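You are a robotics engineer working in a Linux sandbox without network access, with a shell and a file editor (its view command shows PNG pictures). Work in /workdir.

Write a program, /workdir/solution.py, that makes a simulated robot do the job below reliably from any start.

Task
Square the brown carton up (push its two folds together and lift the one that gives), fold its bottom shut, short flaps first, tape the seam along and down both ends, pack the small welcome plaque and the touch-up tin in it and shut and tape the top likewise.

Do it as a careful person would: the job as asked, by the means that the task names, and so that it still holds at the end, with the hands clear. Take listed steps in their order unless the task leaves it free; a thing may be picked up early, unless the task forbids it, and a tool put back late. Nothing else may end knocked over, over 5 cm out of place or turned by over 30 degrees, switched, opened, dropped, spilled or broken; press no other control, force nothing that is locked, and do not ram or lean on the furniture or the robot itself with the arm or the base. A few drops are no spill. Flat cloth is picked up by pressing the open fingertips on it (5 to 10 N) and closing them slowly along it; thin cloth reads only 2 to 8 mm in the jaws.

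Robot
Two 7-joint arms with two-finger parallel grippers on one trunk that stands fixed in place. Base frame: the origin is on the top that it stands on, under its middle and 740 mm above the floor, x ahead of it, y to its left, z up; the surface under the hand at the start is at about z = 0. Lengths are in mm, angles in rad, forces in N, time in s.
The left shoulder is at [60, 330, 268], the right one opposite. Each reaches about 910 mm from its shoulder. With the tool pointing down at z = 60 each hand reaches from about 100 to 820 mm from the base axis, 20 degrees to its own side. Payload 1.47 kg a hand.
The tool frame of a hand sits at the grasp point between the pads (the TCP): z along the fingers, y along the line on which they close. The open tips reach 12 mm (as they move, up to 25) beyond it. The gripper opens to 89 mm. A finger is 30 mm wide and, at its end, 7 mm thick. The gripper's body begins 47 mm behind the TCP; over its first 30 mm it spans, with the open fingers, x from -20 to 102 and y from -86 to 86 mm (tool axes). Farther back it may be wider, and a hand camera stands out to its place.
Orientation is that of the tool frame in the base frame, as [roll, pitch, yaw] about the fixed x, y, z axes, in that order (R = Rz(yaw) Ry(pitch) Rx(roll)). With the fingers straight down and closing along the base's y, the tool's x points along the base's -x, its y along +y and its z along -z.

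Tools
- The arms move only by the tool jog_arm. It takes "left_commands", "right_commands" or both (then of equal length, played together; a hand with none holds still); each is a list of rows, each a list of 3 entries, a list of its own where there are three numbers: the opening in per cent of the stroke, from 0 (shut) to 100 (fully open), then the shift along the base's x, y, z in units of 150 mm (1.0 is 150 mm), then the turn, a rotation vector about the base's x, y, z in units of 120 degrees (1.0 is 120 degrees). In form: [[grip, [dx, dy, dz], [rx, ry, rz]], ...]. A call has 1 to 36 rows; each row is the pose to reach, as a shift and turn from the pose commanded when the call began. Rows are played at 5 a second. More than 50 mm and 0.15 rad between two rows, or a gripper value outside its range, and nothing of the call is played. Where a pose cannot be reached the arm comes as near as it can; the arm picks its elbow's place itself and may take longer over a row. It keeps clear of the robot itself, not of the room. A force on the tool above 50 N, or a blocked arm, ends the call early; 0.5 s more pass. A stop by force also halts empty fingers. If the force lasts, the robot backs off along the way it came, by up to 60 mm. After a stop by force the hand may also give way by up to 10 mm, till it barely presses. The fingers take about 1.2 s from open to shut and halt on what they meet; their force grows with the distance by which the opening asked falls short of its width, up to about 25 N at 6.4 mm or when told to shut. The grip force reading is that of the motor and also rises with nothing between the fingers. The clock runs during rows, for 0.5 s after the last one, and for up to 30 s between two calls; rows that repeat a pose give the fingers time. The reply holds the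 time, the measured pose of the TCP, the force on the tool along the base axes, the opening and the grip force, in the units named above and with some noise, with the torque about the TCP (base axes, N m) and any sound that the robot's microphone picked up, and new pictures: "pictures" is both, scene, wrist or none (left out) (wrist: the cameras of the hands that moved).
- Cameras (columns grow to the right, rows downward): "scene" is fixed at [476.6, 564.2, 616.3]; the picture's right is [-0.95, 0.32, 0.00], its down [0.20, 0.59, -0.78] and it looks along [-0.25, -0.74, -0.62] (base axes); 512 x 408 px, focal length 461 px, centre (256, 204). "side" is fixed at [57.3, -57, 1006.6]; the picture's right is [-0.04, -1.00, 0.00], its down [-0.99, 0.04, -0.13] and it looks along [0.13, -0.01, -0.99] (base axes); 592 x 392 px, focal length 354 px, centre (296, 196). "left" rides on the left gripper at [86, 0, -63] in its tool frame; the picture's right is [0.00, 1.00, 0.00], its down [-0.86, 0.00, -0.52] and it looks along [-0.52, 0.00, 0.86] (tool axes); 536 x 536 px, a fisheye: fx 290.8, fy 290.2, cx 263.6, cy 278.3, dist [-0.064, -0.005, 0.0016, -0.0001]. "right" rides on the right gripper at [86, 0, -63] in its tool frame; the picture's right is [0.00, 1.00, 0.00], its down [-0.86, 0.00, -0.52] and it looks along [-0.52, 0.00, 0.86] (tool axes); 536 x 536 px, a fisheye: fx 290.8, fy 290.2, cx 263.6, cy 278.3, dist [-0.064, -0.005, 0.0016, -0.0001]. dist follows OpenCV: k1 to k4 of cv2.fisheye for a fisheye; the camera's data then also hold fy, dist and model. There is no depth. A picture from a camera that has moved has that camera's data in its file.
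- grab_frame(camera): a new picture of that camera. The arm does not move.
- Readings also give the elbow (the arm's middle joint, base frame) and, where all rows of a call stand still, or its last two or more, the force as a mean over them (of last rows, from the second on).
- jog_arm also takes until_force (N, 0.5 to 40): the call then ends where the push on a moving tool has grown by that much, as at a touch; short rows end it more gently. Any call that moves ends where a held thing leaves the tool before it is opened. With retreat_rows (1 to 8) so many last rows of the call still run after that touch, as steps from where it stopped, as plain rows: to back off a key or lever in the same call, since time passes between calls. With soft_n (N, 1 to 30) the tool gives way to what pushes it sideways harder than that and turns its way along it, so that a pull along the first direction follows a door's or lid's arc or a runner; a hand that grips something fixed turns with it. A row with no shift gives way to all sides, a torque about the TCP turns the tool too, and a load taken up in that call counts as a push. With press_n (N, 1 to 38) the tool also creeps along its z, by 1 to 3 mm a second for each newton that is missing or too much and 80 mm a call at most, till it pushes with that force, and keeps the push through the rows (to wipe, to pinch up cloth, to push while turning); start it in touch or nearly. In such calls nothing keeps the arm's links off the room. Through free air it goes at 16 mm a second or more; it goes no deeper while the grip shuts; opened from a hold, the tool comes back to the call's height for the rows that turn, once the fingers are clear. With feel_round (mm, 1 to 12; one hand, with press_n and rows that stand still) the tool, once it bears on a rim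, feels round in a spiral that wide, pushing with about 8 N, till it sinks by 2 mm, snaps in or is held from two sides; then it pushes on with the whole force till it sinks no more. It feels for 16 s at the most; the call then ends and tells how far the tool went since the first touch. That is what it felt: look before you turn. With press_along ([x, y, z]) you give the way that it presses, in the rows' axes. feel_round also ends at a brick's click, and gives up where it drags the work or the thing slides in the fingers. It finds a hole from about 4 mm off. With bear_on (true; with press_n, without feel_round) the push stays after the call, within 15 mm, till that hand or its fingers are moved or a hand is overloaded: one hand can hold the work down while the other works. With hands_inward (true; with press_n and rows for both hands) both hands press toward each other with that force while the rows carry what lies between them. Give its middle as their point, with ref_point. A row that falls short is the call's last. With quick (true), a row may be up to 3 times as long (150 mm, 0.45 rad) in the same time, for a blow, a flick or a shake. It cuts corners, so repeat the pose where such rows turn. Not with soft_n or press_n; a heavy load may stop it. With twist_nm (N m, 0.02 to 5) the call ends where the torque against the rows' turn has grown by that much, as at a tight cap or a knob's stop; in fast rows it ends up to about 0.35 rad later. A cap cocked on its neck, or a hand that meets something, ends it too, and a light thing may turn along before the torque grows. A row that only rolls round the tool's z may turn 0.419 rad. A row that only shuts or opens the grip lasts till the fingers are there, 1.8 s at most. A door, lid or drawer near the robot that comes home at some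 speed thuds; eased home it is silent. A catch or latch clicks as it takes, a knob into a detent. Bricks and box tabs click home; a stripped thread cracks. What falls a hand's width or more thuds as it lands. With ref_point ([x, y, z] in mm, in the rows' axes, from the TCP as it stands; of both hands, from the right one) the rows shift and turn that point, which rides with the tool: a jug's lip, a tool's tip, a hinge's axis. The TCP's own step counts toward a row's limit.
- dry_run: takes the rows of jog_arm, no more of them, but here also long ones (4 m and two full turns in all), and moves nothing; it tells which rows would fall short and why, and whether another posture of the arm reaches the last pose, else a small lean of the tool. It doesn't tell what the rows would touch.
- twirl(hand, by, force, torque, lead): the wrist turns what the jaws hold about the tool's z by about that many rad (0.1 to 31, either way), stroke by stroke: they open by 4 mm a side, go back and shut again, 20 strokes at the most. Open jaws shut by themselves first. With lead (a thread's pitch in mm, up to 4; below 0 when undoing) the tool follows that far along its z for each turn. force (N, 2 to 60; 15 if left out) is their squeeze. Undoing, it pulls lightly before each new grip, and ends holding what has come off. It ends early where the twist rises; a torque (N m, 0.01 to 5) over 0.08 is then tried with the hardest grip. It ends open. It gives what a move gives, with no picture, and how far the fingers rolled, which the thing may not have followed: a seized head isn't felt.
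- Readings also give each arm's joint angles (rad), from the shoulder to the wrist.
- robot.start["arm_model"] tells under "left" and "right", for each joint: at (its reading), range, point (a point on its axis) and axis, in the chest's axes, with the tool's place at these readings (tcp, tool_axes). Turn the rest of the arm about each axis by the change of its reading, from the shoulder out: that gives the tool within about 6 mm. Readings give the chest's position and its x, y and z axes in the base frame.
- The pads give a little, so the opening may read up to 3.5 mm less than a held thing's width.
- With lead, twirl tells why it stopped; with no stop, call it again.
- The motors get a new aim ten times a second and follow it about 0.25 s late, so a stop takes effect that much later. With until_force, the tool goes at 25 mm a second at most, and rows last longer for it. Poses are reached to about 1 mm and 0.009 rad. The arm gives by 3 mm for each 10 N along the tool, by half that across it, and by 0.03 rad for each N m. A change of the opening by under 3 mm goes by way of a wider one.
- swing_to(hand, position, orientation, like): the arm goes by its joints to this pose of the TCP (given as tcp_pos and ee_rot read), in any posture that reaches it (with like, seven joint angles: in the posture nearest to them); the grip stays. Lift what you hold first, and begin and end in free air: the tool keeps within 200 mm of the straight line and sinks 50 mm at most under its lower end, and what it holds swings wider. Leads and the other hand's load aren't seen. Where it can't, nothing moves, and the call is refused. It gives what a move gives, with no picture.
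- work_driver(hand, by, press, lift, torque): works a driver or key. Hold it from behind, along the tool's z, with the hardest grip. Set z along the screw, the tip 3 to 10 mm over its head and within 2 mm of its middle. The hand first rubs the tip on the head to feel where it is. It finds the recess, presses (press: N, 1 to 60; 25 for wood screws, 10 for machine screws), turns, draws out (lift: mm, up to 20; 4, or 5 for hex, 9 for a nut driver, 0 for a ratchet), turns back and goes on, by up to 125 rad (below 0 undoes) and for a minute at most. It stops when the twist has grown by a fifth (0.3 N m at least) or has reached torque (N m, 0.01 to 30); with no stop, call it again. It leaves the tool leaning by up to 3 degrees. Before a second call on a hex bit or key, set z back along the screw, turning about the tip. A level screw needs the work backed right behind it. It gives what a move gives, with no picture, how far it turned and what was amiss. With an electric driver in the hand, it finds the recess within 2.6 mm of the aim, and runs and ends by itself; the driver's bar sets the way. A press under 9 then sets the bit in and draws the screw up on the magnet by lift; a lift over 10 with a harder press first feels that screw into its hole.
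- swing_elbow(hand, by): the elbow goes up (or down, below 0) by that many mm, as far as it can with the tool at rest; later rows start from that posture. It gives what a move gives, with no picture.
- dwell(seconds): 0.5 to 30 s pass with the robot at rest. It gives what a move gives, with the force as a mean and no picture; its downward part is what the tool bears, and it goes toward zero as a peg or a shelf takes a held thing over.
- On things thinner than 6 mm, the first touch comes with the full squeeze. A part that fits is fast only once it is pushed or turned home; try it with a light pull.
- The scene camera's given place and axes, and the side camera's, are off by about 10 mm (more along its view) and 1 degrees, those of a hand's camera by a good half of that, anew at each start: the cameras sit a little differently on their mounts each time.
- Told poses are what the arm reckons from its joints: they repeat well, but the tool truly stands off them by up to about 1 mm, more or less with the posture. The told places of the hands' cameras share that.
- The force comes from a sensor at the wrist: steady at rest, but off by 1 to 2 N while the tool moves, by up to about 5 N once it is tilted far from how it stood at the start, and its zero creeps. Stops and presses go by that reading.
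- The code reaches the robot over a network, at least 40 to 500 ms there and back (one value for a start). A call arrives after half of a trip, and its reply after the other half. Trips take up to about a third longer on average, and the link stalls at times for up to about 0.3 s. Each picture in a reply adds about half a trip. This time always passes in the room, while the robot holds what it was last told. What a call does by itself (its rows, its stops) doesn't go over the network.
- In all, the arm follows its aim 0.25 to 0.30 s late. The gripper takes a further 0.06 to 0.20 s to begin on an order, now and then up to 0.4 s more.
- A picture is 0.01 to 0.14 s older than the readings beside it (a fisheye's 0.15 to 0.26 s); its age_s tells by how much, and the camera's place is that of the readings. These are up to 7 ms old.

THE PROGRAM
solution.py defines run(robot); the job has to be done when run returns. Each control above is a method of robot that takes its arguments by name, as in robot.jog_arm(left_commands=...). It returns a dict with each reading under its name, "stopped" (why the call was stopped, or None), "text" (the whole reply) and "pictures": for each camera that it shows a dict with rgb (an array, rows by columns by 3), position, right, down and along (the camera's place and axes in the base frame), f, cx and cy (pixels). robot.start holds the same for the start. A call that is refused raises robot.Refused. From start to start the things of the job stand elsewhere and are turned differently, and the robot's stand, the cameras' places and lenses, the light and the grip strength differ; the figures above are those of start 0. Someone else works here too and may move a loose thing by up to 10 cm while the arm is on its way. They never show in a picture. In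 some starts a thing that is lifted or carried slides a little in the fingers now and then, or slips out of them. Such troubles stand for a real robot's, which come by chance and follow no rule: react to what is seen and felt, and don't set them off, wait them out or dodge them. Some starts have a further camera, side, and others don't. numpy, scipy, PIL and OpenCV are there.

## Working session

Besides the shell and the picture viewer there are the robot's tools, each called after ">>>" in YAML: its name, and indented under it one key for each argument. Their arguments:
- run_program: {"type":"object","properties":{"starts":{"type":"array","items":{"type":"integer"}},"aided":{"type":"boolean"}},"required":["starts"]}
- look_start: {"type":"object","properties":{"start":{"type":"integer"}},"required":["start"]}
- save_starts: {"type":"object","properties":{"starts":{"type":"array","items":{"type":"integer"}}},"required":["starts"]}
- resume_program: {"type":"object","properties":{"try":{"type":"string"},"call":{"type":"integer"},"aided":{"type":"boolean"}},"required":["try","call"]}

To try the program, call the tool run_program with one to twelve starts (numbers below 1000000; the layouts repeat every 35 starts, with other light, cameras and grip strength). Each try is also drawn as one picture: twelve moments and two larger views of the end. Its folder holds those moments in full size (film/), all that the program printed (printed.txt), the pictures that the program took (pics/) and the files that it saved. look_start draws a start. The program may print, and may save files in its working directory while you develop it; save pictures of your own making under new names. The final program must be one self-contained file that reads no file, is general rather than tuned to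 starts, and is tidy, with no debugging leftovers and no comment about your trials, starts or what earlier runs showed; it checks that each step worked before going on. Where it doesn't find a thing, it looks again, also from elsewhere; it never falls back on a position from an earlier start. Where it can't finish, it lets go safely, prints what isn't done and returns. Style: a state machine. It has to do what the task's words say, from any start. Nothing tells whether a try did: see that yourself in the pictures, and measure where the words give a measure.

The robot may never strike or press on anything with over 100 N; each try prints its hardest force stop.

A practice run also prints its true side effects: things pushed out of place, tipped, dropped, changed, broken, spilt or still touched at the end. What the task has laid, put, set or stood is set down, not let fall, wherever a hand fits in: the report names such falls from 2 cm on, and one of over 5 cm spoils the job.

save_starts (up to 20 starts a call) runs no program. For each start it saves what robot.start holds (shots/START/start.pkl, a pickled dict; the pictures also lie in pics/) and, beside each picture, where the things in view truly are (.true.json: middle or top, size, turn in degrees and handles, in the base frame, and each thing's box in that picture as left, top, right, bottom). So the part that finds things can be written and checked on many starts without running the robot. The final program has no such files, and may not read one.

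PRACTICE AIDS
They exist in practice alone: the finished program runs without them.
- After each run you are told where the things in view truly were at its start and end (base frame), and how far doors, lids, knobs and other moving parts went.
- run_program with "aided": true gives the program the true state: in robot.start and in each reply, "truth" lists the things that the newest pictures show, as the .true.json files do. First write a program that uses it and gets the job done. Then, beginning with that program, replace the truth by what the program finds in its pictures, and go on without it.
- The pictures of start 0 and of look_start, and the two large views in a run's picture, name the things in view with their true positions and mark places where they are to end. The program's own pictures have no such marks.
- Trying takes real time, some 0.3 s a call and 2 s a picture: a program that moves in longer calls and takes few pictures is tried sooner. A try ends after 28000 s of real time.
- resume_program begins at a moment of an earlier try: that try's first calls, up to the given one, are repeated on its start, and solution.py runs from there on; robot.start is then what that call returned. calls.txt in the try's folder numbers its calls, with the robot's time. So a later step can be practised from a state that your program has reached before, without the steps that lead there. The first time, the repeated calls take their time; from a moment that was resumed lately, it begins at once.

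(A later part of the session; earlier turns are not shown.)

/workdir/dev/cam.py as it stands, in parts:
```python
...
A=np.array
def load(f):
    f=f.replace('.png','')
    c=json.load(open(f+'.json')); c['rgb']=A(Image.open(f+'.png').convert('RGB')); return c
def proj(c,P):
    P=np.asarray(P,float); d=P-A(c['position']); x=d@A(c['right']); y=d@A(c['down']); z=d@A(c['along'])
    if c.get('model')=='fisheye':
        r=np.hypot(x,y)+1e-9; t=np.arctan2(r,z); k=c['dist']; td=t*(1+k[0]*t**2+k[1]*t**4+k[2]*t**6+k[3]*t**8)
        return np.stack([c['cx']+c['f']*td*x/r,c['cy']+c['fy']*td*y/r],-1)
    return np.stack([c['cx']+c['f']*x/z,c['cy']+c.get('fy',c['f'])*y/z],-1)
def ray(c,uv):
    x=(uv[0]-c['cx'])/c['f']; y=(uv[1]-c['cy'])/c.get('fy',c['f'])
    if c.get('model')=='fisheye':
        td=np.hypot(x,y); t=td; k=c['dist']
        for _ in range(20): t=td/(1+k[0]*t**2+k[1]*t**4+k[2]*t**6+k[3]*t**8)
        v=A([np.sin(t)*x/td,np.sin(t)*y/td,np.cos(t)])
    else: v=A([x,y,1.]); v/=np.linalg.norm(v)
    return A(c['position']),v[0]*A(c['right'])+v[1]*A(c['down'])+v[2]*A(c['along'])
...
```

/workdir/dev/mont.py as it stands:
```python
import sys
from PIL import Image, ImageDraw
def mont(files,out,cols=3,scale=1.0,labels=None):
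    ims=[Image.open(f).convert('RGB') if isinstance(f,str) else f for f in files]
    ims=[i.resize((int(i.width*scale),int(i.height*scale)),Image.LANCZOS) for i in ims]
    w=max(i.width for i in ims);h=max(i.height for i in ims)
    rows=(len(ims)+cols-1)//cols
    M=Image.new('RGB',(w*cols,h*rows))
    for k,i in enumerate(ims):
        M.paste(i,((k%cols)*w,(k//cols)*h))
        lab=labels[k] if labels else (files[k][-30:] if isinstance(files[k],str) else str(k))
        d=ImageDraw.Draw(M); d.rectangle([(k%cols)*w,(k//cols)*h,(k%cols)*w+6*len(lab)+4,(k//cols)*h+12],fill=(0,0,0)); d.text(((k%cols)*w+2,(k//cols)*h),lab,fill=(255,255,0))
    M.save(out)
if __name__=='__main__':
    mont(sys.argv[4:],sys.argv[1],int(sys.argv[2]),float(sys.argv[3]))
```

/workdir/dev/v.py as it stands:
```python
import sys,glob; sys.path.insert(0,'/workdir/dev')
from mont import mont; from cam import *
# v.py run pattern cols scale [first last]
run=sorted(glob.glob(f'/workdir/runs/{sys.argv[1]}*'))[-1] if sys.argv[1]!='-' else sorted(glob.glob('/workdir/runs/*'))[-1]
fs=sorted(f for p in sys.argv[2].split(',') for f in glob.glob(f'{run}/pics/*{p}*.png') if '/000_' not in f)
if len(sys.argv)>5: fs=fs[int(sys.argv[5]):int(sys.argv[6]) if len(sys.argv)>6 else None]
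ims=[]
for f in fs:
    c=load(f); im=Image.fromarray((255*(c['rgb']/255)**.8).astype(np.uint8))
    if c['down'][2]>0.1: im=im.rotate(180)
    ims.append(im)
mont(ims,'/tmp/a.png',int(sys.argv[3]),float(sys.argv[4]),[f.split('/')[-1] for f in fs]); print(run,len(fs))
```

View /tmp/a.png

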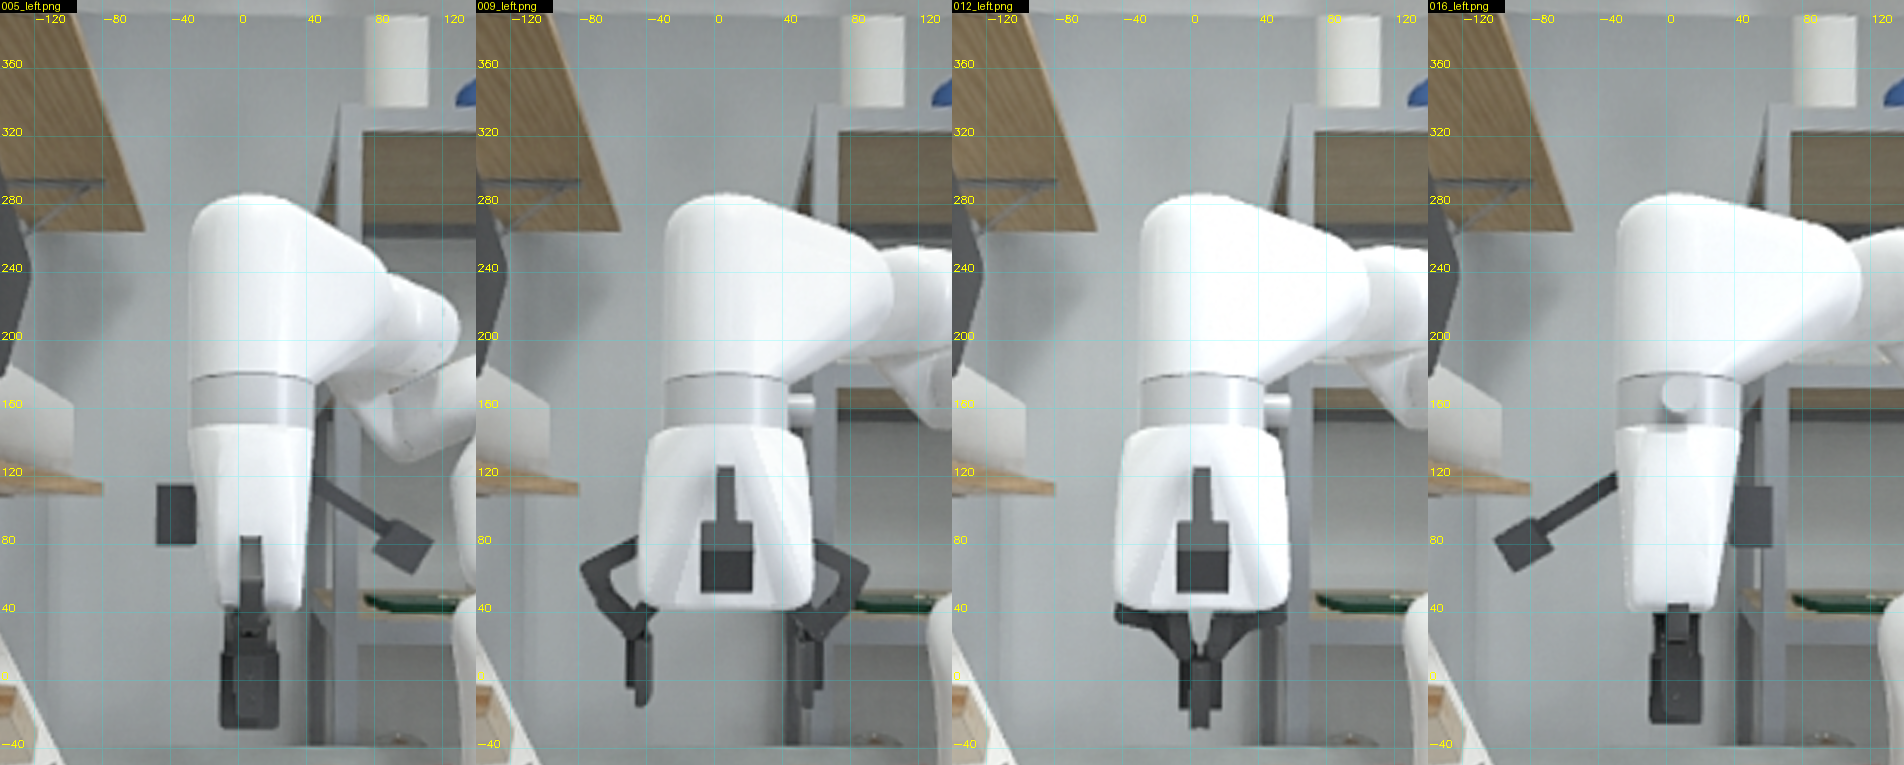

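```bash
cd /workdir; mkdir -p src; cat > src/10_geometry.py <<'E'
import cv2
import numpy as np
from scipy import ndimage, optimize
from scipy.spatial.transform import Rotation

X, Y, Z = np.eye(3)
HANDS = ("left", "right")
SIDE = {"left": 1, "right": -1}
OTHER = {"left": "right", "right": "left"}


class Trouble(Exception):
    """A step did not work."""


# ---------------------------------------------------------------- geometry

def vec(*values):
    return np.array(values, float)


def norm(v):
    return np.linalg.norm(v, axis=-1)


def unit(v):
    v = np.asarray(v, float)
    return v / norm(v)[..., None]


def sind(degrees):
    return np.sin(np.radians(degrees))


def cosd(degrees):
    return np.cos(np.radians(degrees))


def wrap(degrees, period=360):
    return (degrees + period / 2) % period - period / 2


def turn(axis, degrees):
    return Rotation.from_rotvec(unit(axis) * np.radians(degrees)).as_matrix()


def rotvec(matrix):
    return Rotation.from_matrix(matrix).as_rotvec()


def axes(z, x):
    """The orientation with this z whose x lies as near to the given x as it can."""
    z = unit(z)
    x = unit(np.asarray(x, float) - z * np.dot(x, z))
    return np.column_stack([x, np.cross(z, x), z])


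class Pose:
    """A rigid placement; `a @ b` chains placements, `a.at(points)` maps points."""

    def __init__(self, p=(0, 0, 0), R=np.eye(3)):
        self.p, self.R = np.array(p, float), np.array(R, float)

    @staticmethod
    def flat(x, y, yaw=0.0, z=0.0):
        return Pose((x, y, z), turn(Z, yaw))

    @property
    def yaw(self):
        return np.degrees(np.arctan2(self.R[1, 0], self.R[0, 0]))

    def __matmul__(self, other):
        return Pose(self.at(other.p), self.R @ other.R)

    def at(self, points):
        return np.asarray(points, float) @ self.R.T + self.p

    def inverse(self):
        return Pose(-self.R.T @ self.p, self.R.T)

    def shifted(self, by):
        return Pose(self.p + by, self.R)

    def turned(self, R, about):
        return Pose(about + R @ (self.p - about), R @ self.R)

    def gap(self, other):
        return norm(other.p - self.p), norm(rotvec(other.R @ self.R.T))

    def toward(self, other, share):
        part = Rotation.from_rotvec(share * rotvec(other.R @ self.R.T)).as_matrix()
        return Pose(self.p + share * (other.p - self.p), part @ self.R)


def line(start, end, step=35.0, step_turn=0.13):
    """Poses after `start` up to `end`, no farther apart than the steps."""
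    way, angle = start.gap(end)
    count = int(max(1, np.ceil(way / step), np.ceil(angle / step_turn)))
    return [start.toward(end, k / count) for k in range(1, count + 1)]


def placed(R, local, where):
    """The pose of orientation R that brings its own point `local` to `where`."""
    return Pose(np.asarray(where, float) - R @ np.asarray(local, float), R)


E
cat > src/20_arms.py <<'E'
# ---------------------------------------------------------------- the arms' shape and reach

LOW = vec(-3.054, -2.024, -3.054, -0.052, -3.054, -1.658, -3.054)
HIGH = vec(3.054, 2.059, 3.054, 3.159, 3.054, 3.106, 3.054)
LINKS = ((0, 0, 268), (-90, 0, 0), (90, 0, 293), (90, 52.5, 0),
         (90, 77.5, 342.5), (90, 0, 0), (-90, 76, 247))      # twist, length, offset
# Balls that cover an arm: link, centre in that link's frame, radius.
BALLS = np.array([
    (0, 0, 0, -45, 58), (0, 0, 45, -10, 58), (1, 0, -20, 85, 55), (1, 0, -85, 65, 58),
    (1, 0, -150, 15, 56), (2, 5, 0, -85, 52), (2, 40, 0, -20, 58), (2, 52, 45, 0, 52),
    (3, 10, -10, -75, 52), (3, 50, -60, -50, 55), (3, 77, -120, -5, 50),
    (4, 0, 0, -175, 48), (4, 0, 15, -120, 48), (4, 0, 55, -70, 42), (4, 0, 65, 0, 48),
    (5, 0, 0, 0, 48), (5, 40, 0, 0, 52), (6, 0, 0, -250, 44), (6, 0, 0, -205, 44),
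    (6, 0, 0, -160, 46), (6, 0, 22, -115, 40), (6, 0, -22, -115, 40), (6, 0, 26, -70, 34),
    (6, 0, -26, -70, 34), (6, -42, 0, -98, 27), (6, 52, 0, -103, 16), (6, 88, 0, -78, 22),
    (6, 0, 0, -20, 22), (6, 0, 0, 8, 17)], float)
JAW_BALLS = np.array([(0, 66, -62, 22), (0, -66, -62, 22), (0, 50, -25, 18), (0, -50, -25, 18),
                      (0, 48, -3, 15), (0, -48, -3, 15)], float)
CAMERA = Pose((86, 0, -63), turn(Y, -31.1))     # z: its view; x: up in its picture


def joint_signs(hand):
    return vec(-SIDE[hand], 1, -SIDE[hand], -1, -SIDE[hand], 1, -SIDE[hand])


def link_frames(hand, q):
    """Origins (n, 7, 3) and axes (n, 7, 3, 3) of the links; the last is the tool."""
    angles = np.atleast_2d(q) * joint_signs(hand) + vec(0, 0, 0, np.pi, 0, 0, 0)
    count = len(angles)
    origins, frames = np.empty((count, 7, 3)), np.empty((count, 7, 3, 3))
    p = np.tile(vec(60, 330 * SIDE[hand], 0), (count, 1))
    x, y, z = (np.tile(axis, (count, 1)) for axis in (X, Y, Z))
    cosines, sines = np.cos(angles), np.sin(angles)
    for k, (twist, length, offset) in enumerate(LINKS):
        if twist:
            y, z = (z, -y) if twist > 0 else (-z, y)
        p = p + length * x + offset * z
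        c, s = cosines[:, k, None], sines[:, k, None]
        x, y = c * x + s * y, c * y - s * x
        origins[:, k] = p
        frames[:, k, :, 0], frames[:, k, :, 1], frames[:, k, :, 2] = x, y, z
    return origins, frames


def tool_pose(hand, q):
    origins, frames = link_frames(hand, q)
    return Pose(origins[0, 6], frames[0, 6])


def reach(hand, pose, q, rounds=6, ease=0.0):
    """Moves each posture in q to the tool pose; gives them and which got there."""
    q = np.atleast_2d(q).astype(float)
    for k in range(rounds + 1):
        origins, frames = link_frames(hand, q)
        error = np.hstack([(pose.p - origins[:, 6]) / 300,
                           rotvec(pose.R @ frames[:, 6].transpose(0, 2, 1))])
        there = norm(error) < 2e-3
        if k == rounds or (there.all() and not ease):
            return q, there
        spin = frames[..., 2] * joint_signs(hand)[:, None]
        slope = np.concatenate([np.cross(spin, origins[:, 6:] - origins) / 300, spin], 2)
        jacobian = slope.transpose(0, 2, 1)
        inverse = slope @ np.linalg.inv(jacobian @ slope + 1e-3 * np.eye(6))
        step = inverse @ error[..., None]
        if ease and k < rounds - 5:
            strain = ((2 * q - HIGH - LOW) / (HIGH - LOW)) ** 5
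            step -= ease * (np.eye(7) - inverse @ jacobian) @ strain[..., None]
        step = step[..., 0]
        step *= np.minimum(1, 0.5 / (np.abs(step).max(1, keepdims=True) + 1e-9))
        q = np.clip(q + step, LOW, HIGH)


def joint_room(q):
    return np.minimum(q - LOW, HIGH - q).min(-1)


def arm_balls(hand, q, extra):
    """Centres (n, m, 3), radii and links of an arm's balls with `extra` ones on its tool."""
    balls = np.vstack([BALLS, np.column_stack([np.full(len(extra), 6), extra])])
    links = balls[:, 0].astype(int)
    origins, frames = link_frames(hand, q)
    centres = origins[:, links] + np.einsum("nmij,mj->nmi", frames[:, links], balls[:, 1:4])
    return centres, balls[:, 4], links


class Block:
    """A box to keep clear of, between two corners in the frame `pose`."""

    def __init__(self, corner, opposite, pose=Pose()):
        corner, opposite = vec(*corner), vec(*opposite)
        self.to_local = (pose @ Pose((corner + opposite) / 2)).inverse()
        self.half = np.abs(opposite - corner) / 2

    def distance(self, points):
        over = np.abs(self.to_local.at(points)) - self.half
        return norm(np.maximum(over, 0)) + np.minimum(over.max(-1), 0)


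def post_distance(points, x, y, height, radius):
    above = np.maximum(points[..., 2] - height, 0)
    return np.sqrt((points[..., 0] - x) ** 2 + (points[..., 1] - y) ** 2 + above ** 2) - radius


def ball_gaps(centres, radii, other_centres, other_radii):
    apart = norm(centres[:, :, None] - other_centres[:, None])
    return (apart - radii[:, None] - other_radii).min((1, 2))


class Space:
    """The free space of one arm: what it carries, the other arm and the room."""

    def __init__(self, hand, extra, other, blocks):
        self.hand, self.extra, self.other, self.blocks = hand, extra, other, blocks

    def clearance(self, q):
        centres, radii, links = arm_balls(self.hand, q, self.extra)
        side = SIDE[self.hand]
        gaps = [post_distance(centres, 0, 0, 1200, 28), post_distance(centres, -10, 0, 55, 62),
                post_distance(centres, 60, -330 * side, 200, 58)]
        gaps += [block.distance(centres) for block in self.blocks]
        least = (np.min(gaps, 0) - radii)[:, links > 0].min(1)
        far = links >= 4
        own_foot = post_distance(centres[:, far], 60, 330 * side, 200, 58) - radii[far]
        least = np.minimum(least, own_foot.min(1))
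        bulky = radii > 21
        least = np.minimum(least, (centres[:, bulky, 2] - radii[bulky]).min(1) + 20)
        wrist = np.arange(len(links)) >= 13
        for outer, inner in ((wrist, links <= 1), (links == 6, (links == 2) | (links == 3))):
            least = np.minimum(least, 15 + ball_gaps(centres[:, outer], radii[outer],
                                                     centres[:, inner], radii[inner]))
        if self.other is not None:
            least = np.minimum(least, ball_gaps(centres[:, links > 1], radii[links > 1], *self.other))
        return least

    def postures(self, poses, now, seeds=40):
        """Postures at the first of the poses from which the arm follows them all, best first."""
        random = np.random.default_rng(0)
        q = np.vstack([now, now + random.normal(0, 0.5, (seeds // 4, 7)),
                       random.uniform(LOW, HIGH, (seeds, 7)) * 0.8])
        q, there = reach(self.hand, poses[0], np.clip(q, LOW, HIGH), rounds=35, ease=0.15)
        first = q = q[there]
        if not len(q):
            return []
        room, clear, haste = joint_room(q), self.clearance(q), np.zeros(len(q))
        for start, end in zip(poses, poses[1:]):
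            for pose in line(start, end, 25, 0.12):
                moved, there = reach(self.hand, pose, q)
                haste = np.maximum(haste, np.abs(moved - q).max(1))
                q = moved
                room = np.where(there, np.minimum(room, joint_room(q)), -1)
                clear = np.minimum(clear, self.clearance(q))
        merit = (4 * np.minimum(room, 0.45) + np.minimum(clear, 45) / 20 - 3 * np.maximum(haste - 0.2, 0)
                 - 0.2 * norm(first - now))
        usable = (room > 0.06) & (clear > 0) & (haste < 0.7)
        self.report = [(round(room[k], 2), round(clear[k]), round(haste[k], 2)) for k in np.argsort(-merit)[:2]]
        return [first[k] for k in np.argsort(-merit) if usable[k]]

    def way(self, start, end):
        """Postures that lead from start to end by straight, free stretches; or None."""
        needs = np.minimum(self.clearance(np.array([start, end])) - 2, 22)

        def free(a, b):
            q = np.linspace(a, b, int(np.abs(b - a).max() / 0.05) + 2)
            need = np.minimum(22, np.minimum(needs[0] + 40 * norm(q - start), needs[1] + 40 * norm(q - end)))
            return (self.clearance(q) >= need).all()

        if free(start, end):
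            return [end]
        random = np.random.default_rng(1)
        trees = [[start]], [[end]]
        for attempt in range(700):
            spread = 0.3 + attempt / 250
            aim = start + random.random() * (end - start) + random.normal(0, spread, 7)
            aim = np.clip(aim, LOW + 0.15, HIGH - 0.15)
            if self.clearance(aim)[0] < 25:
                continue
            joined = []
            for tree in trees:
                nearest = sorted(tree, key=lambda path: norm(path[-1] - aim) + 0.3 * len(path))[:2]
                path = next((path for path in nearest if free(path[-1], aim)), None)
                if path is not None:
                    tree.append(path + [aim])
                    joined.append(path)
            if len(joined) == 2:
                path, short = joined[0][1:] + [aim] + joined[1][::-1], [start]
                while path:
                    k = next(k for k in range(len(path) - 1, -1, -1) if k == 0 or free(short[-1], path[k]))
                    short.append(path[k])
                    path = path[k + 1:]
                return short[1:]
        return None


E
cat > /tmp/g.py <<'E'
import sys,glob,pickle; sys.path.insert(0,'dev')
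from cam import *; from mont import mont
exec(open('src/10_geometry.py').read()+open('src/20_arms.py').read())
ims=[]
for s,cn in ((31,'side'),(15,'scene'),(16,'side'),(27,'scene')):
    d=pickle.load(open(f'shots/{s}/start.pkl','rb')); c=d['pictures'][cn]; im=c['rgb'].copy()
    for h in HANDS:
        C,r,l=arm_balls(h,A(d[h+'_joint angles']),JAW_BALLS); print(tool_pose(h,A(d[h+'_joint angles'])).p-d[h+'_tcp_pos'])
        for p,rr,ll in zip(C[0],r,l):
            z=(p-c['position'])@c['along']
            if z>100: cv2.circle(im,tuple(int(v) for v in proj(c,p)),int(rr*c['f']/z),[(255,0,0),(0,160,0),(0,0,255)][ll%3],1)
    ims.append(Image.fromarray(im))
mont(ims,'/tmp/a.png',2,1.3)
E
python3 /tmp/g.py | head -2
```

```text
[ 0.15049947  0.00550755 -0.06215045]
[ 0.25550084 -0.85167797 -0.16963103]
```

View /tmp/a.png

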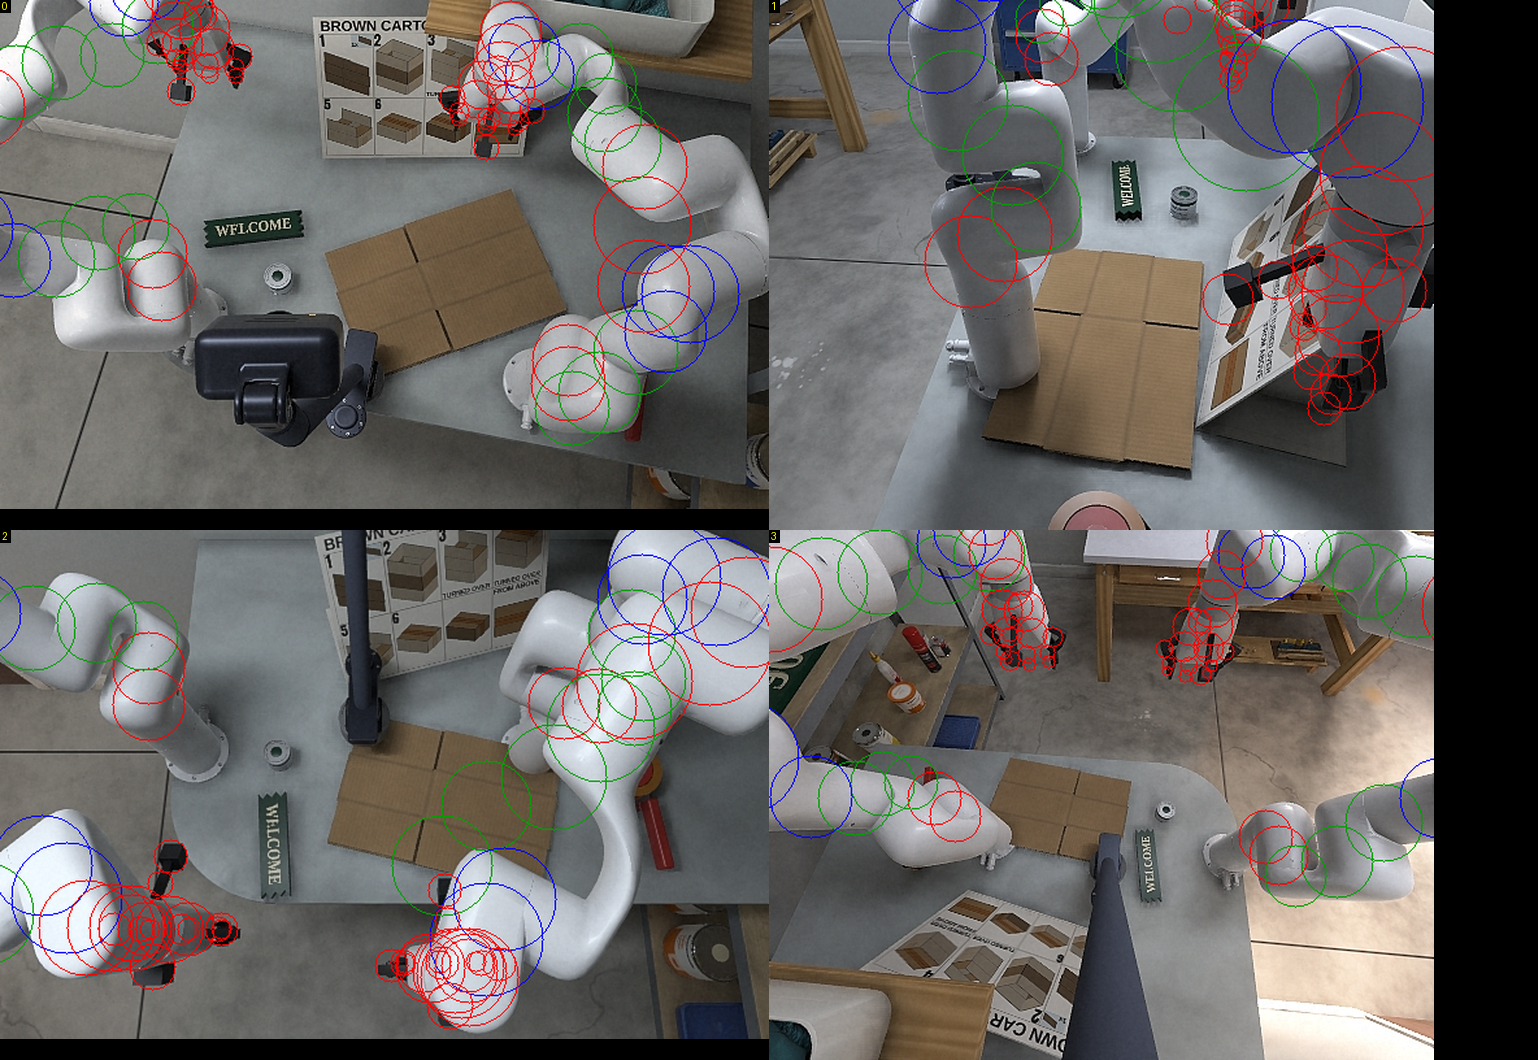

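```bash
cd /workdir; python3 - <<'E'
s=open('src/20_arms.py').read()
s=s.replace("(2, 52, 45, 0, 52)","(2, 52, -45, 0, 52)").replace("(3, 10, -10, -75, 52), (3, 50, -60, -50, 55), (3, 77, -120, -5, 50)","(3, 10, -10, 75, 52), (3, 50, -60, 55, 55), (3, 77, -115, 10, 52)")
s=s.replace('''def joint_signs(hand):
    return vec(-SIDE[hand], 1, -SIDE[hand], -1, -SIDE[hand], 1, -SIDE[hand])
''','''def joint_signs(hand):
    """The left arm is the mirror image of the right one."""
    return vec(-SIDE[hand], 1, -SIDE[hand], -1, -SIDE[hand], 1, -SIDE[hand])
''')
s=s.replace('''    links = balls[:, 0].astype(int)
''','''    links = balls[:, 0].astype(int)
    if hand == "left":
        balls[np.isin(links, (0, 2, 4)), 2] *= -1
        balls[np.isin(links, (1, 3, 5)), 3] *= -1
''')
open('src/20_arms.py','w').write(s)
E
python3 /tmp/g.py | head -2
cat > src/30_rig.py <<'E'
# ---------------------------------------------------------------- moving the robot

class Rig:
    """The robot's controls in terms of poses, with what has to be kept clear of."""

    def __init__(self, robot):
        self.robot, self.reply = robot, robot.start
        self.aim = {hand: self.pose(hand) for hand in HANDS}
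        self.grip = {hand: min(100.0, self.width(hand) / 0.888) for hand in HANDS}
        self.load = {hand: np.zeros((0, 4)) for hand in HANDS}
        self.blocks = {}

    def pose(self, hand):
        R = Rotation.from_euler("xyz", self.reply[hand + "_ee_rot"]).as_matrix()
        return Pose(self.reply[hand + "_tcp_pos"], R)

    def joints(self, hand):
        return vec(*self.reply[hand + "_joint angles"])

    def width(self, hand):
        return self.reply[hand + "_gripper_width"]

    def force(self, hand):
        return vec(*self.reply.get(hand + "_mean force", self.reply[hand + "_force"]))

    def picture(self, camera):
        return View(self.robot.grab_frame(camera=camera)["pictures"][camera])

    def tool_balls(self, hand):
        jaws = JAW_BALLS * vec(1, 0.3 + 0.007 * self.grip[hand], 1, 1)
        return np.vstack([jaws, self.load[hand]])

    def space(self, hand, ignore=(), alone=False):
        other = OTHER[hand]
        centres, radii, _ = arm_balls(other, self.joints(other), self.tool_balls(other))
        blocks = [block for name, some in self.blocks.items() if name not in ignore for block in some]
        return Space(hand, self.tool_balls(hand), None if alone else (centres, radii), blocks)

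    def play(self, paths, grips=None, **options):
        """Plays lists of poses, one a hand; tells whether they ran to their end."""
        self.grip.update(grips or {})
        count = max(len(path) for path in paths.values())
        for first in range(0, count, 36):
            rows = {}
            for hand, path in paths.items():
                part = [path[min(k, len(path) - 1)] for k in range(first, min(first + 36, count))]
                start = self.aim[hand]
                rows[hand + "_commands"] = [
                    [float(self.grip[hand]), ((pose.p - start.p) / 150).tolist(),
                     (rotvec(pose.R @ start.R.T) / np.radians(120)).tolist()] for pose in part]
                self.aim[hand] = part[-1]
            self.reply = self.robot.jog_arm(**rows, **options)
            astray = [hand for hand in paths if self.reply["stopped"]
                      or np.any(np.array(self.aim[hand].gap(self.pose(hand))) > (14, 0.09))]
            for hand in astray:
                self.aim[hand] = self.pose(hand)
            if astray:
                return False
        return True

    def move(self, hand, *poses, step=35.0, grip=None, **options):
        """One hand goes straight from pose to pose."""
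        path = [self.aim[hand]]
        for pose in poses:
            path += line(path[-1], pose, step)
        return self.play({hand: path[1:]}, None if grip is None else {hand: grip}, **options)

    def move_both(self, poses, step=35.0, grips=None, **options):
        count = max(len(line(self.aim[hand], pose, step)) for hand, pose in poses.items())
        return self.play({hand: [self.aim[hand].toward(pose, k / count) for k in range(1, count + 1)]
                          for hand, pose in poses.items()}, grips, **options)

    def shift(self, hand, by, **options):
        return self.move(hand, self.aim[hand].shifted(by), **options)

    def set_grip(self, hand, opening):
        self.play({hand: [self.aim[hand]]}, {hand: opening})

    def rest(self, seconds=0.5):
        self.reply = self.robot.dwell(seconds=seconds)

    def swing(self, hand, q, halvings=2):
        """Goes straight in the joints to posture q, in parts that keep the tool near its chord."""
        start = self.joints(hand)
        tips = link_frames(hand, np.linspace(start, q, 12))[0][:, 6]
        tame = (norm(tips - np.linspace(tips[0], tips[-1], 12)).max() < 120
                and tips[:, 2].min() > tips[[0, -1], 2].min() - 30)
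        if tame:
            pose = tool_pose(hand, q)
            try:
                self.reply = self.robot.swing_to(
                    hand=hand, position=pose.p.tolist(), like=q.tolist(),
                    orientation=Rotation.from_matrix(pose.R).as_euler("xyz").tolist())
            except self.robot.Refused:
                if not halvings:
                    return False
                halvings -= 1
            else:
                self.aim[hand] = self.pose(hand) if self.reply["stopped"] else pose
                return not self.reply["stopped"]
        return self.swing(hand, (start + q) / 2, halvings) and self.swing(hand, q, halvings)

    def travel(self, hand, *poses, ignore=(), alone=False):
        """Goes by a free way to the first pose, in a posture that suits the following ones."""
        space = self.space(hand)
        postures = self.space(hand, ignore, alone).postures(poses, self.joints(hand))
        for q in [q for q in postures if space.clearance(q)[0] > -5][:4]:
            way = space.way(self.joints(hand), q)
            if way and all(self.swing(hand, stop) for stop in way):
                return
        raise Trouble(f"the {hand} arm finds no way to {poses[0].p.round()}")


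E
cat > src/40_view.py <<'E'
# ---------------------------------------------------------------- pictures

class View:
    """A picture with its camera."""

    def __init__(self, picture):
        self.rgb = np.asarray(picture["rgb"], np.uint8)
        self.eye = vec(*picture["position"])
        self.axes = np.array([picture["right"], picture["down"], picture["along"]], float)
        self.centre = vec(picture["cx"], picture["cy"])
        self.focal = vec(picture["f"], picture.get("fy", picture["f"]))
        self.bend = picture["dist"] if picture.get("model") == "fisheye" else None


E
cat > dev/dbg.py <<'E'

# ---- development only
import time as _time, pickle
np.set_printoptions(precision=2,suppress=True,linewidth=200)
_LOG=open('log.txt','w')
def log(*a):
    print(*a,file=_LOG,flush=True)
def thing(r,name):
    for t in r.get('truth',[]):
        if t['name']==name: return t
def ang(r):
    o={}
    for t in r.get('truth',[]):
        if 'now' in t: o[''.join(w[0] for w in t['name'].split()[2:]).replace('bf','B').replace('tf','T')]=t['now']
    c=thing(r,'brown carton')
    return ' '.join(f'{k}={v:.0f}' for k,v in sorted(o.items(),key=lambda kv:kv[0][1:]+kv[0]) if abs(v)>0.6)+(f" C{[int(v) for v in c['centre']]} y{c['yaw']:.0f} t{c['tilt']}" if c else '')
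class Spy:
    def __init__(s,robot): s._r=robot; s.start=robot.start; s.Refused=robot.Refused; s.n=0; s.last=robot.start
    def __getattr__(s,name):
        def f(**kw):
            s.n+=1
            try: r=getattr(s._r,name)(**kw)
            except s.Refused as e:
                log(s.n,name,'REFUSED',e); raise
            s.last=r
            if 'clock' not in r or 'left_tcp_pos' not in r: log(s.n,name,kw.get('camera',''),'' if name=='grab_frame' else r['text'][:200]); return r
            hs=[h for h in HANDS if h+'_commands' in kw or kw.get('hand')==h] or HANDS
            ex=[l for l in r['text'].split('\n') if not l.startswith(('left_','right_','chest','clock','stops so','truth')) and 'joints allow' not in l and 'picture' not in l]
            ex=' !! '+' | '.join(ex).replace('the force on the tool changed by as much as was asked; the commanded pose now lies on the row\'s line, as far along as the tool got','touch') if ex else ''
            log(s.n,name[:5],r['clock'],*[f"{h[0].upper()}{[round(v) for v in r[h+'_tcp_pos']]} F{[round(v,1) for v in r.get(h+'_mean force',r[h+'_force'])]} w{r[h+'_gripper_width']:.0f}".replace(', ',',') for h in hs],ang(r).replace(', ',','),ex,'##',*[r[h+'_joint angles'] for h in hs],*[r[h+'_wrist_torque'] for h in hs])
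            return r
        return f
E
cat > dev/b.sh <<'E'
#!/bin/bash
cd /workdir; cat src/[1-8]*.py dev/dbg.py "$@" > solution.py; python3 -m py_compile solution.py; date
E
cat > dev/l.sh <<'E'
#!/bin/bash
d=$(ls -d /workdir/runs/* | tail -1); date; echo $d; sed 's/ *##.*//' $d/log.txt | tail -n ${1:-60}
E
chmod +x dev/*.sh
cat > dev/e4.py <<'E'
def run(robot):
    rig=Rig(Spy(robot)); L,Rr=HANDS
    rig.blocks['room']=[Block((450,-900,0),(900,100,1200)),Block((640,-900,0),(900,900,1200)),Block((-100,-900,0),(900,900,60))]
    for eye,t in (([100,150,600],[600,-200,500]),([150,0,300],[600,-200,450]),([330,200,500],[-100,-300,450])):
        P=Pose(eye,axes(vec(*t)-eye,-Z))@CAMERA.inverse()
        t0=_time.time()
        try: rig.travel(L,P)
        except Trouble as e: log(e); continue
        log(_time.time()-t0)
        rig.picture(L)
E
dev/b.sh dev/e4.py
```

```text
[ 0.15049947  0.00550755 -0.06215045]
[ 0.25550084 -0.85167797 -0.16963103]
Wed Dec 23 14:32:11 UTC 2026
```

>>> run_program:
  starts: [5]

```text
start 5: the program ran to its end; ended at 9 s after 4 calls; force stops 0; side effects: none; picture: runs/011_start5/film.png
truly, at the start (base frame, mm): brown carton middle [148.0, -137.0, 2.0], turned -90.0 degrees; small welcome plaque middle [69.0, 184.0, 10.0], turned -168.0 degrees; brown carton inside top [103.0, -137.0, 89.0], turned -90.0 degrees; touch-up tin middle [134.0, 91.0, 23.0], turned 104.0 degrees; carton leaflet middle [488.0, -222.0, 133.0], turned -90.0 degrees; brown carton back top flap middle [242.0, -307.0, 12.0], turned to 0.0 degrees (shut 90.0, open 0.0); brown carton left top flap middle [238.0, -102.0, 9.0], turned to 0.0 degrees (shut 90.0, open 0.0); brown carton front top flap middle [242.0, -137.0, 2.0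], turned to 0.0 degrees (shut 90.0, open 0.0); red tape gun middle [168.0, -582.0, 29.0], turned 0.0 degrees; brown carton back wall middle [148.0, -307.0, 12.0], turned to 178.0 degrees (shut 90.0, open 0.0); brown carton left wall middle [148.0, -102.0, 9.0], turned to 2.0 degrees (shut 90.0, open 0.0)
truly, at the end (base frame, mm): brown carton middle [148.0, -137.0, 2.0], turned -90.0 degrees; small welcome plaque middle [69.0, 184.0, 10.0], turned -168.0 degrees; brown carton inside top [103.0, -137.0, 89.0], turned -90.0 degrees; touch-up tin middle [134.0, 91.0, 23.0], turned 104.0 degrees; carton leaflet middle [488.0, -222.0, 133.0], turned -90.0 degrees; brown carton back top flap middle [242.0, -307.0, 12.0], turned to 0.0 degrees (shut 90.0, open 0.0); red tape gun middle [168.0, -582.0, 29.0], turned 0.0 degrees; brown carton back wall middle [148.0, -307.0, 12.0], turned to 178.0 degrees (shut 90.0, open 0.0)
truly, parts that move: brown carton back top flap turns from 90 (shut) to 0 (open) degrees: 0 at the start, 0 to 0 on the way, 0 at the end; brown carton left top flap turns from 90 (shut) to 0 (open) degrees: 0 at the start, 0 to 0 on the way, 0 at the end; brown carton front top flap turns from 90 (shut) to 0 (open) degrees: 0 at the start, 0 to 0 on the way, 0 at the end; brown carton back wall turns from 90 (shut) to 0 (open) degrees: 178 at the start, 178 to 178 on the way, 178 at the end; brown carton left wall turns from 90 (shut) to 0 (open) degrees: 2 at the start, 2 to 2 on the way, 2 at the end
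```

```bash
cd /workdir; dev/l.sh; python3 dev/v.py - left 3 1.2
```

```text
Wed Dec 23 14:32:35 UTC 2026
/workdir/runs/011_start5
1 swing 2.2 L[184,91,625] F[-0.1,-0.2,0.7] w89
1.123314619064331
2 grab_frame left 
the left arm finds no way to [225. -33. 368.]
3 swing 8.3 L[264,123,534] F[0.0,0.0,-0.6] w89
2.5878074169158936
4 grab_frame left 
/workdir/runs/011_start5 2
```

View /tmp/a.png

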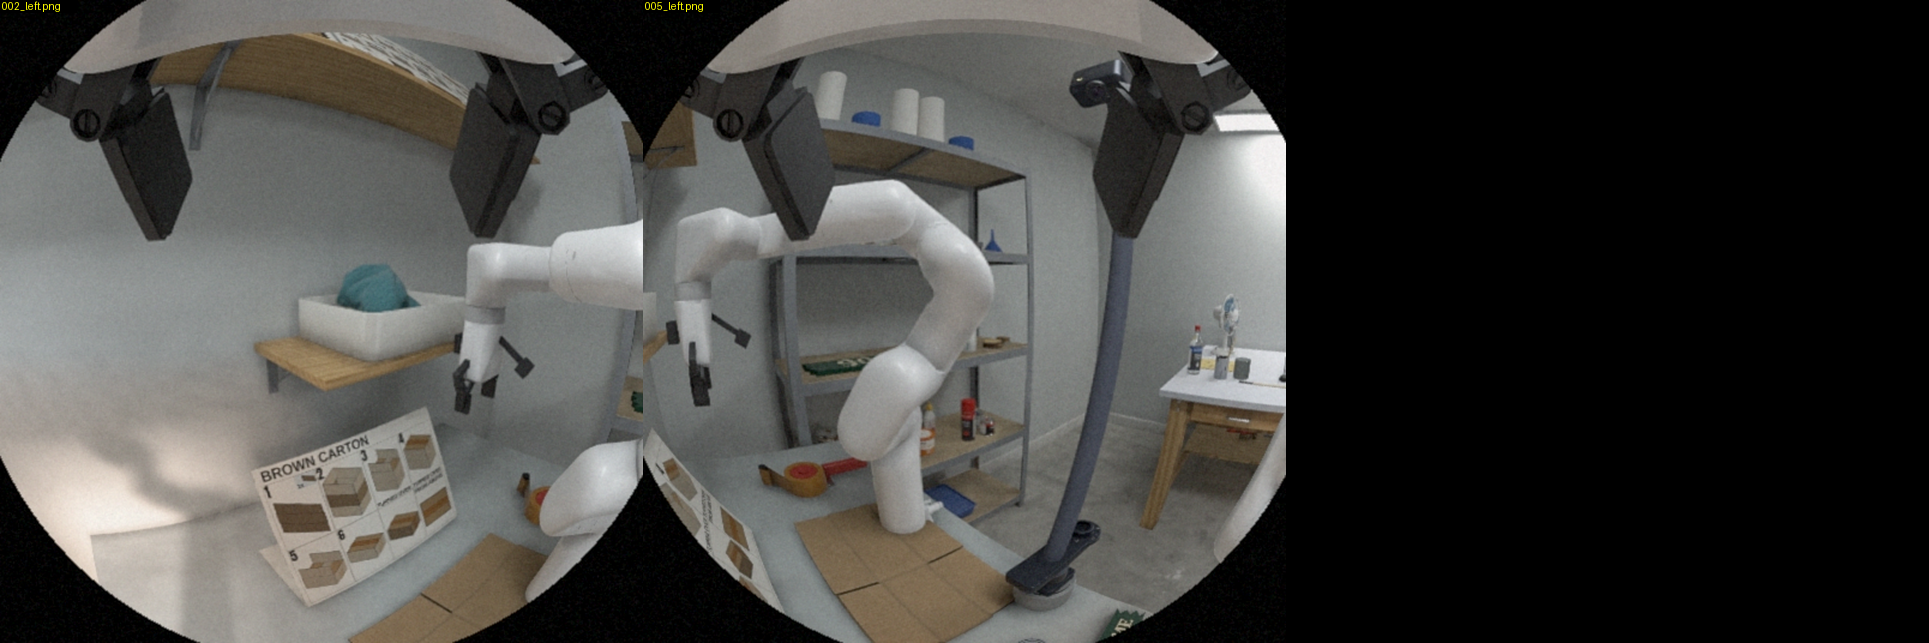

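```bash
cd /workdir; cat > /tmp/g.py <<'E'
import sys,glob,pickle; sys.path.insert(0,'dev')
from cam import *
np.set_printoptions(precision=0,suppress=True)
c=load('runs/011_start5/pics/002_left'); c2=load('runs/011_start5/pics/005_left')
def hit(c,u,v,ax,val):
    o,d=ray(c,(535-u/1.2,535-v/1.2)); return o+d*(val-o[ax])/d[ax]
t=hit(c,91,535,2,0); print('table corner',t)
b=hit(c,255,343,0,t[0]+5); print('shelf back-left',b); f=hit(c,325,383,2,b[2]); print('front-left',f)
u=hit(c,205,86,0,t[0]+5); print('upper back',u,'front',hit(c,322,40,2,u[2]),hit(c,440,100,2,u[2]),hit(c,540,162,2,u[2]))
print('table right',hit(c2,815-643,447,2,0),hit(c2,740-643,459,2,0))
print('head',hit(c2,1075-643,95,1,0),hit(c2,1100-643,105,1,0),'bracket',hit(c2,1008-643,578,1,0),hit(c2,1098-643,527,1,0))
print('leaflet',hit(c,308,605,2,0),hit(c,252,470,1,-12),hit(c,260,547,2,0))
E
python3 /tmp/g.py
```

```text
table corner [736. 373.   0.]
shelf back-left [ 741. -122.  418.]
front-left [ 480. -115.  418.]
upper back [741.  -1. 960.] front [ 494. -119.  960.] [ 517. -453.  960.] [  488. -1040.   960.]
table right [ 110. -791.    0.] [ 374. -787.    0.]
head [-25.   0. 752.] [-100.   -0.  772.] bracket [ 90.  -0. 122.] [-162.    0.   53.]
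leaflet [392. -16.   0.] [536. -12. 265.] [588. -20.   0.]
```

```bash
cd /workdir; python3 - <<'E'
s=open('src/20_arms.py').read()
s=s.replace("""post_distance(centres, 0, 0, 1200, 28), post_distance(centres, -10, 0, 55, 62),
                post_distance(centres, 60, -330 * side, 200, 58)]
        gaps += [block.distance(centres) for block in self.blocks]""","""post_distance(centres, 0, 0, 1200, 28), post_distance(centres, 0, 0, 30, 52),
                post_distance(centres, 60, -330 * side, 200, 58)]
        gaps += [block.distance(centres) for block in MAST + self.blocks]""")
s=s.replace('''def post_distance''','''MAST = [Block((-110, -32, 0), (65, 32, 118)), Block((-130, -70, 720), (45, 70, 900))]


def post_distance''')
open('src/20_arms.py','w').write(s)
E
cat > dev/room.py <<'E'
def room(side=1):
    lean=Pose((345,0,0),turn(Y,29.5))
    F=Pose() if side>0 else Pose.flat(295,0,180)
    return {'room':[Block((455,-900,375),(900,10,620),F),Block((465,-900,920),(900,150,1200),F),Block((700,-900,0),(900,900,1200),F),Block((-900,-900,0),(900,-700 if side>0 else -760,1200),F)],
     'leaflet':[Block((0,-480,0),(200,170,305),F@lean)]}
E
cat > dev/off.py <<'E'
import glob,time,sys
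for f in sorted(glob.glob('/workdir/src/[1-8]*.py')): exec(open(f).read())
exec(open('/workdir/dev/room.py').read())
np.set_printoptions(precision=2,suppress=True,linewidth=200)
HOME=vec(0.5,-0.5,0,2.2,0,1.4,-1)
def check(tag,hand,poses,extra=JAW_BALLS,other=None,side=1,now=HOME):
    sp=Space(hand,extra,other,sum(room(side).values(),[])); sp.report=None
    t=time.time(); S=sp.postures(poses,now); print(tag,hand,len(S),sp.report and [tuple(float(x) for x in r) for r in sp.report],S[0] if S else '',round(time.time()-t,1)); return S
E
cat > /tmp/g.py <<'E'
exec(open('dev/off.py').read())
for y in (-305,-280,-250):
  for t in (0,10,20):
    R=axes([0,sind(t),-cosd(t)],-Y)
    check((y,t),'right',[Pose((210,y-20,80),R),Pose((210,y-20,20),R),Pose((210,y+50,140),R),Pose((210,y+170,190),R)])
E
python3 /tmp/g.py
```

```text
(-305, 0) right 5 [(0.16, 4.0, 0.13), (0.12, 4.0, 0.11)] [ 1.47 -0.8  -0.99  2.94  2.29 -0.93 -0.31] 0.0
(-305, 10) right 5 [(0.26, -2.0, 0.14), (0.14, 4.0, 0.12)] [ 1.38 -1.12 -1.09  2.95  2.2  -1.05 -0.4 ] 0.0
(-305, 20) right 2 [(0.19, 4.0, 0.12), (0.19, 4.0, 0.12)] [ 1.22 -1.25 -1.19  2.91  2.22 -1.05 -0.65] 0.0
(-280, 0) right 4 [(0.15, 9.0, 0.12), (0.14, 9.0, 0.11)] [ 1.7  -0.88 -1.04  2.95  2.22 -0.99 -0.07] 0.0
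(-280, 10) right 6 [(0.25, 4.0, 0.14), (0.12, 6.0, 0.11)] [-0.95 -0.36  0.6   2.88 -2.57 -0.71 -2.42] 0.0
(-280, 20) right 2 [(0.16, 4.0, 0.12), (0.16, 4.0, 0.12)] [ 1.33 -1.23 -1.15  2.94  2.22 -1.01 -0.5 ] 0.0
(-250, 0) right 4 [(0.2, 23.0, 0.12), (0.18, 23.0, 0.11)] [ 1.85 -0.78 -1.04  2.9   2.27 -0.92  0.02] 0.0
(-250, 10) right 6 [(0.18, 17.0, 0.26), (0.13, 17.0, 0.11)] [ 0.11 -0.27 -0.1   2.83 -2.88 -0.59 -1.78] 0.0
(-250, 20) right 5 [(0.22, 10.0, 0.13), (0.12, 13.0, 0.12)] [-0.93 -0.24  0.51  2.91 -2.46 -0.73 -2.59] 0.0
```

```bash
cd /workdir; cat > /tmp/g.py <<'E'
exec(open('dev/off.py').read())
for y in (-305,-260):
  for t,u in ((0,20),(10,20),(0,30),(10,30)):
    R=turn(Y,u)@axes([0,sind(t),-cosd(t)],-Y)
    check((y,t,u),'right',[Pose((225,y-20,80),R),Pose((225,y-20,28),R),Pose((225,y+50,140),R),Pose((225,y+170,190),R)],extra=JAW_BALLS*[1,.3,1,1])
E
python3 /tmp/g.py
cat > dev/e3.py <<'E'
def run(robot):
    rig=Rig(Spy(robot)); L,Rr=HANDS; rig.blocks=room(); rig.blocks['low']=[Block((-100,-900,-10),(900,900,50))]
    def carton():
        c=thing(rig.reply,'brown carton'); return Pose.flat(*c['centre'][:2],c['yaw']+90)
    C=carton(); D=axes(-Z,Y); rig.grip[Rr]=0
    R=turn(Y,25)@axes([0,sind(5),-cosd(5)],-Y)
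    rig.set_grip(Rr,0)
    rig.travel(Rr,Pose((225,-330,110),R),Pose((225,-330,30),R),Pose((225,-130,190),R),ignore=['low'])
    rig.travel(L,C@Pose((30,0,90),D),C@Pose((30,0,25),D),ignore=['low']); rig.picture('scene')
    for k in range(3):
        C=carton()
        if abs(C.yaw)<2: break
        rig.move(L,C@Pose((30,0,40),D)); rig.move(L,C@Pose((30,0,21),D),step=5)
        rig.move(L,Pose.flat(210,0,-0.5*C.yaw)@Pose((30,0,21),D),step=8); rig.shift(L,25*Z)
    C=carton()
    def left(t,z,y=121): return C@placed(axes([0,-sind(t),-cosd(t)],Y),(-15,0,25),(0,y,z))
    def right(y,z): return C@placed(R,(-15,0,25),(0,y,z))
    rig.move(L,left(5,30,135),left(5,4,135),left(5,4),grip=0)
    rig.move(Rr,right(-310,30),right(-310,6.5)); rig.move(Rr,right(-280,6.5),step=2,until_force=5)
    y0=(C.inverse()@rig.pose(Rr)).at((-15,0,25))[1]; log('y0',y0)
    for a in range(10,91,10):
        T=(a-8,a-6,a-4,a-2,a)
        rig.play({Rr:[right(y0+2+170*(1-cosd(t)),6.5+170*(sind(t)-sind(2))-min(t,40)/4) for t in T],L:[left(5+max(0,t-40)*.5,4+max(0,t-40)*.25) for t in T]})
    rig.picture('scene')
    rig.shift(Rr,-10*Y,step=3); rig.shift(Rr,-20*Y,step=5); rig.shift(Rr,(0,-40,-15),step=5); rig.rest(3)
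E
dev/b.sh dev/room.py dev/e3.py
```

```text
(-305, 0, 20) right 26 [(0.38, 45.0, 0.08), (0.38, 45.0, 0.08)] [ 1.89 -0.98 -1.51  2.63  2.3  -1.21 -0.41] 0.0
(-305, 10, 20) right 27 [(0.38, 44.0, 0.08), (0.37, 45.0, 0.08)] [ 1.73 -1.1  -1.48  2.62  2.31 -1.2  -0.52] 0.0
(-305, 0, 30) right 27 [(0.3, 43.0, 0.08), (0.3, 43.0, 0.09)] [-0.12 -0.32  0.15  2.83  0.06  1.16  1.54] 0.0
(-305, 10, 30) right 25 [(0.31, 43.0, 0.08), (0.31, 43.0, 0.08)] [-0.26 -0.31  0.15  2.82  0.17  1.17  1.38] 0.0
(-260, 0, 20) right 27 [(0.29, 45.0, 0.08), (0.29, 45.0, 0.08)] [ 2.08 -0.98 -1.51  2.6   2.33 -1.17 -0.27] 0.0
(-260, 10, 20) right 25 [(0.45, 45.0, 0.08), (0.44, 45.0, 0.08)] [ 1.9  -1.11 -1.46  2.63  2.31 -1.16 -0.34] 0.0
(-260, 0, 30) right 26 [(0.32, 43.0, 0.12), (0.32, 43.0, 0.11)] [-0.7  -0.47  0.93  2.8   0.43  1.24  1.37] 0.0
(-260, 10, 30) right 25 [(0.31, 43.0, 0.12), (0.31, 43.0, 0.1)] [-0.76 -0.45  0.85  2.81  0.5   1.26  1.25] 0.0
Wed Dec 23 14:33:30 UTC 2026
```

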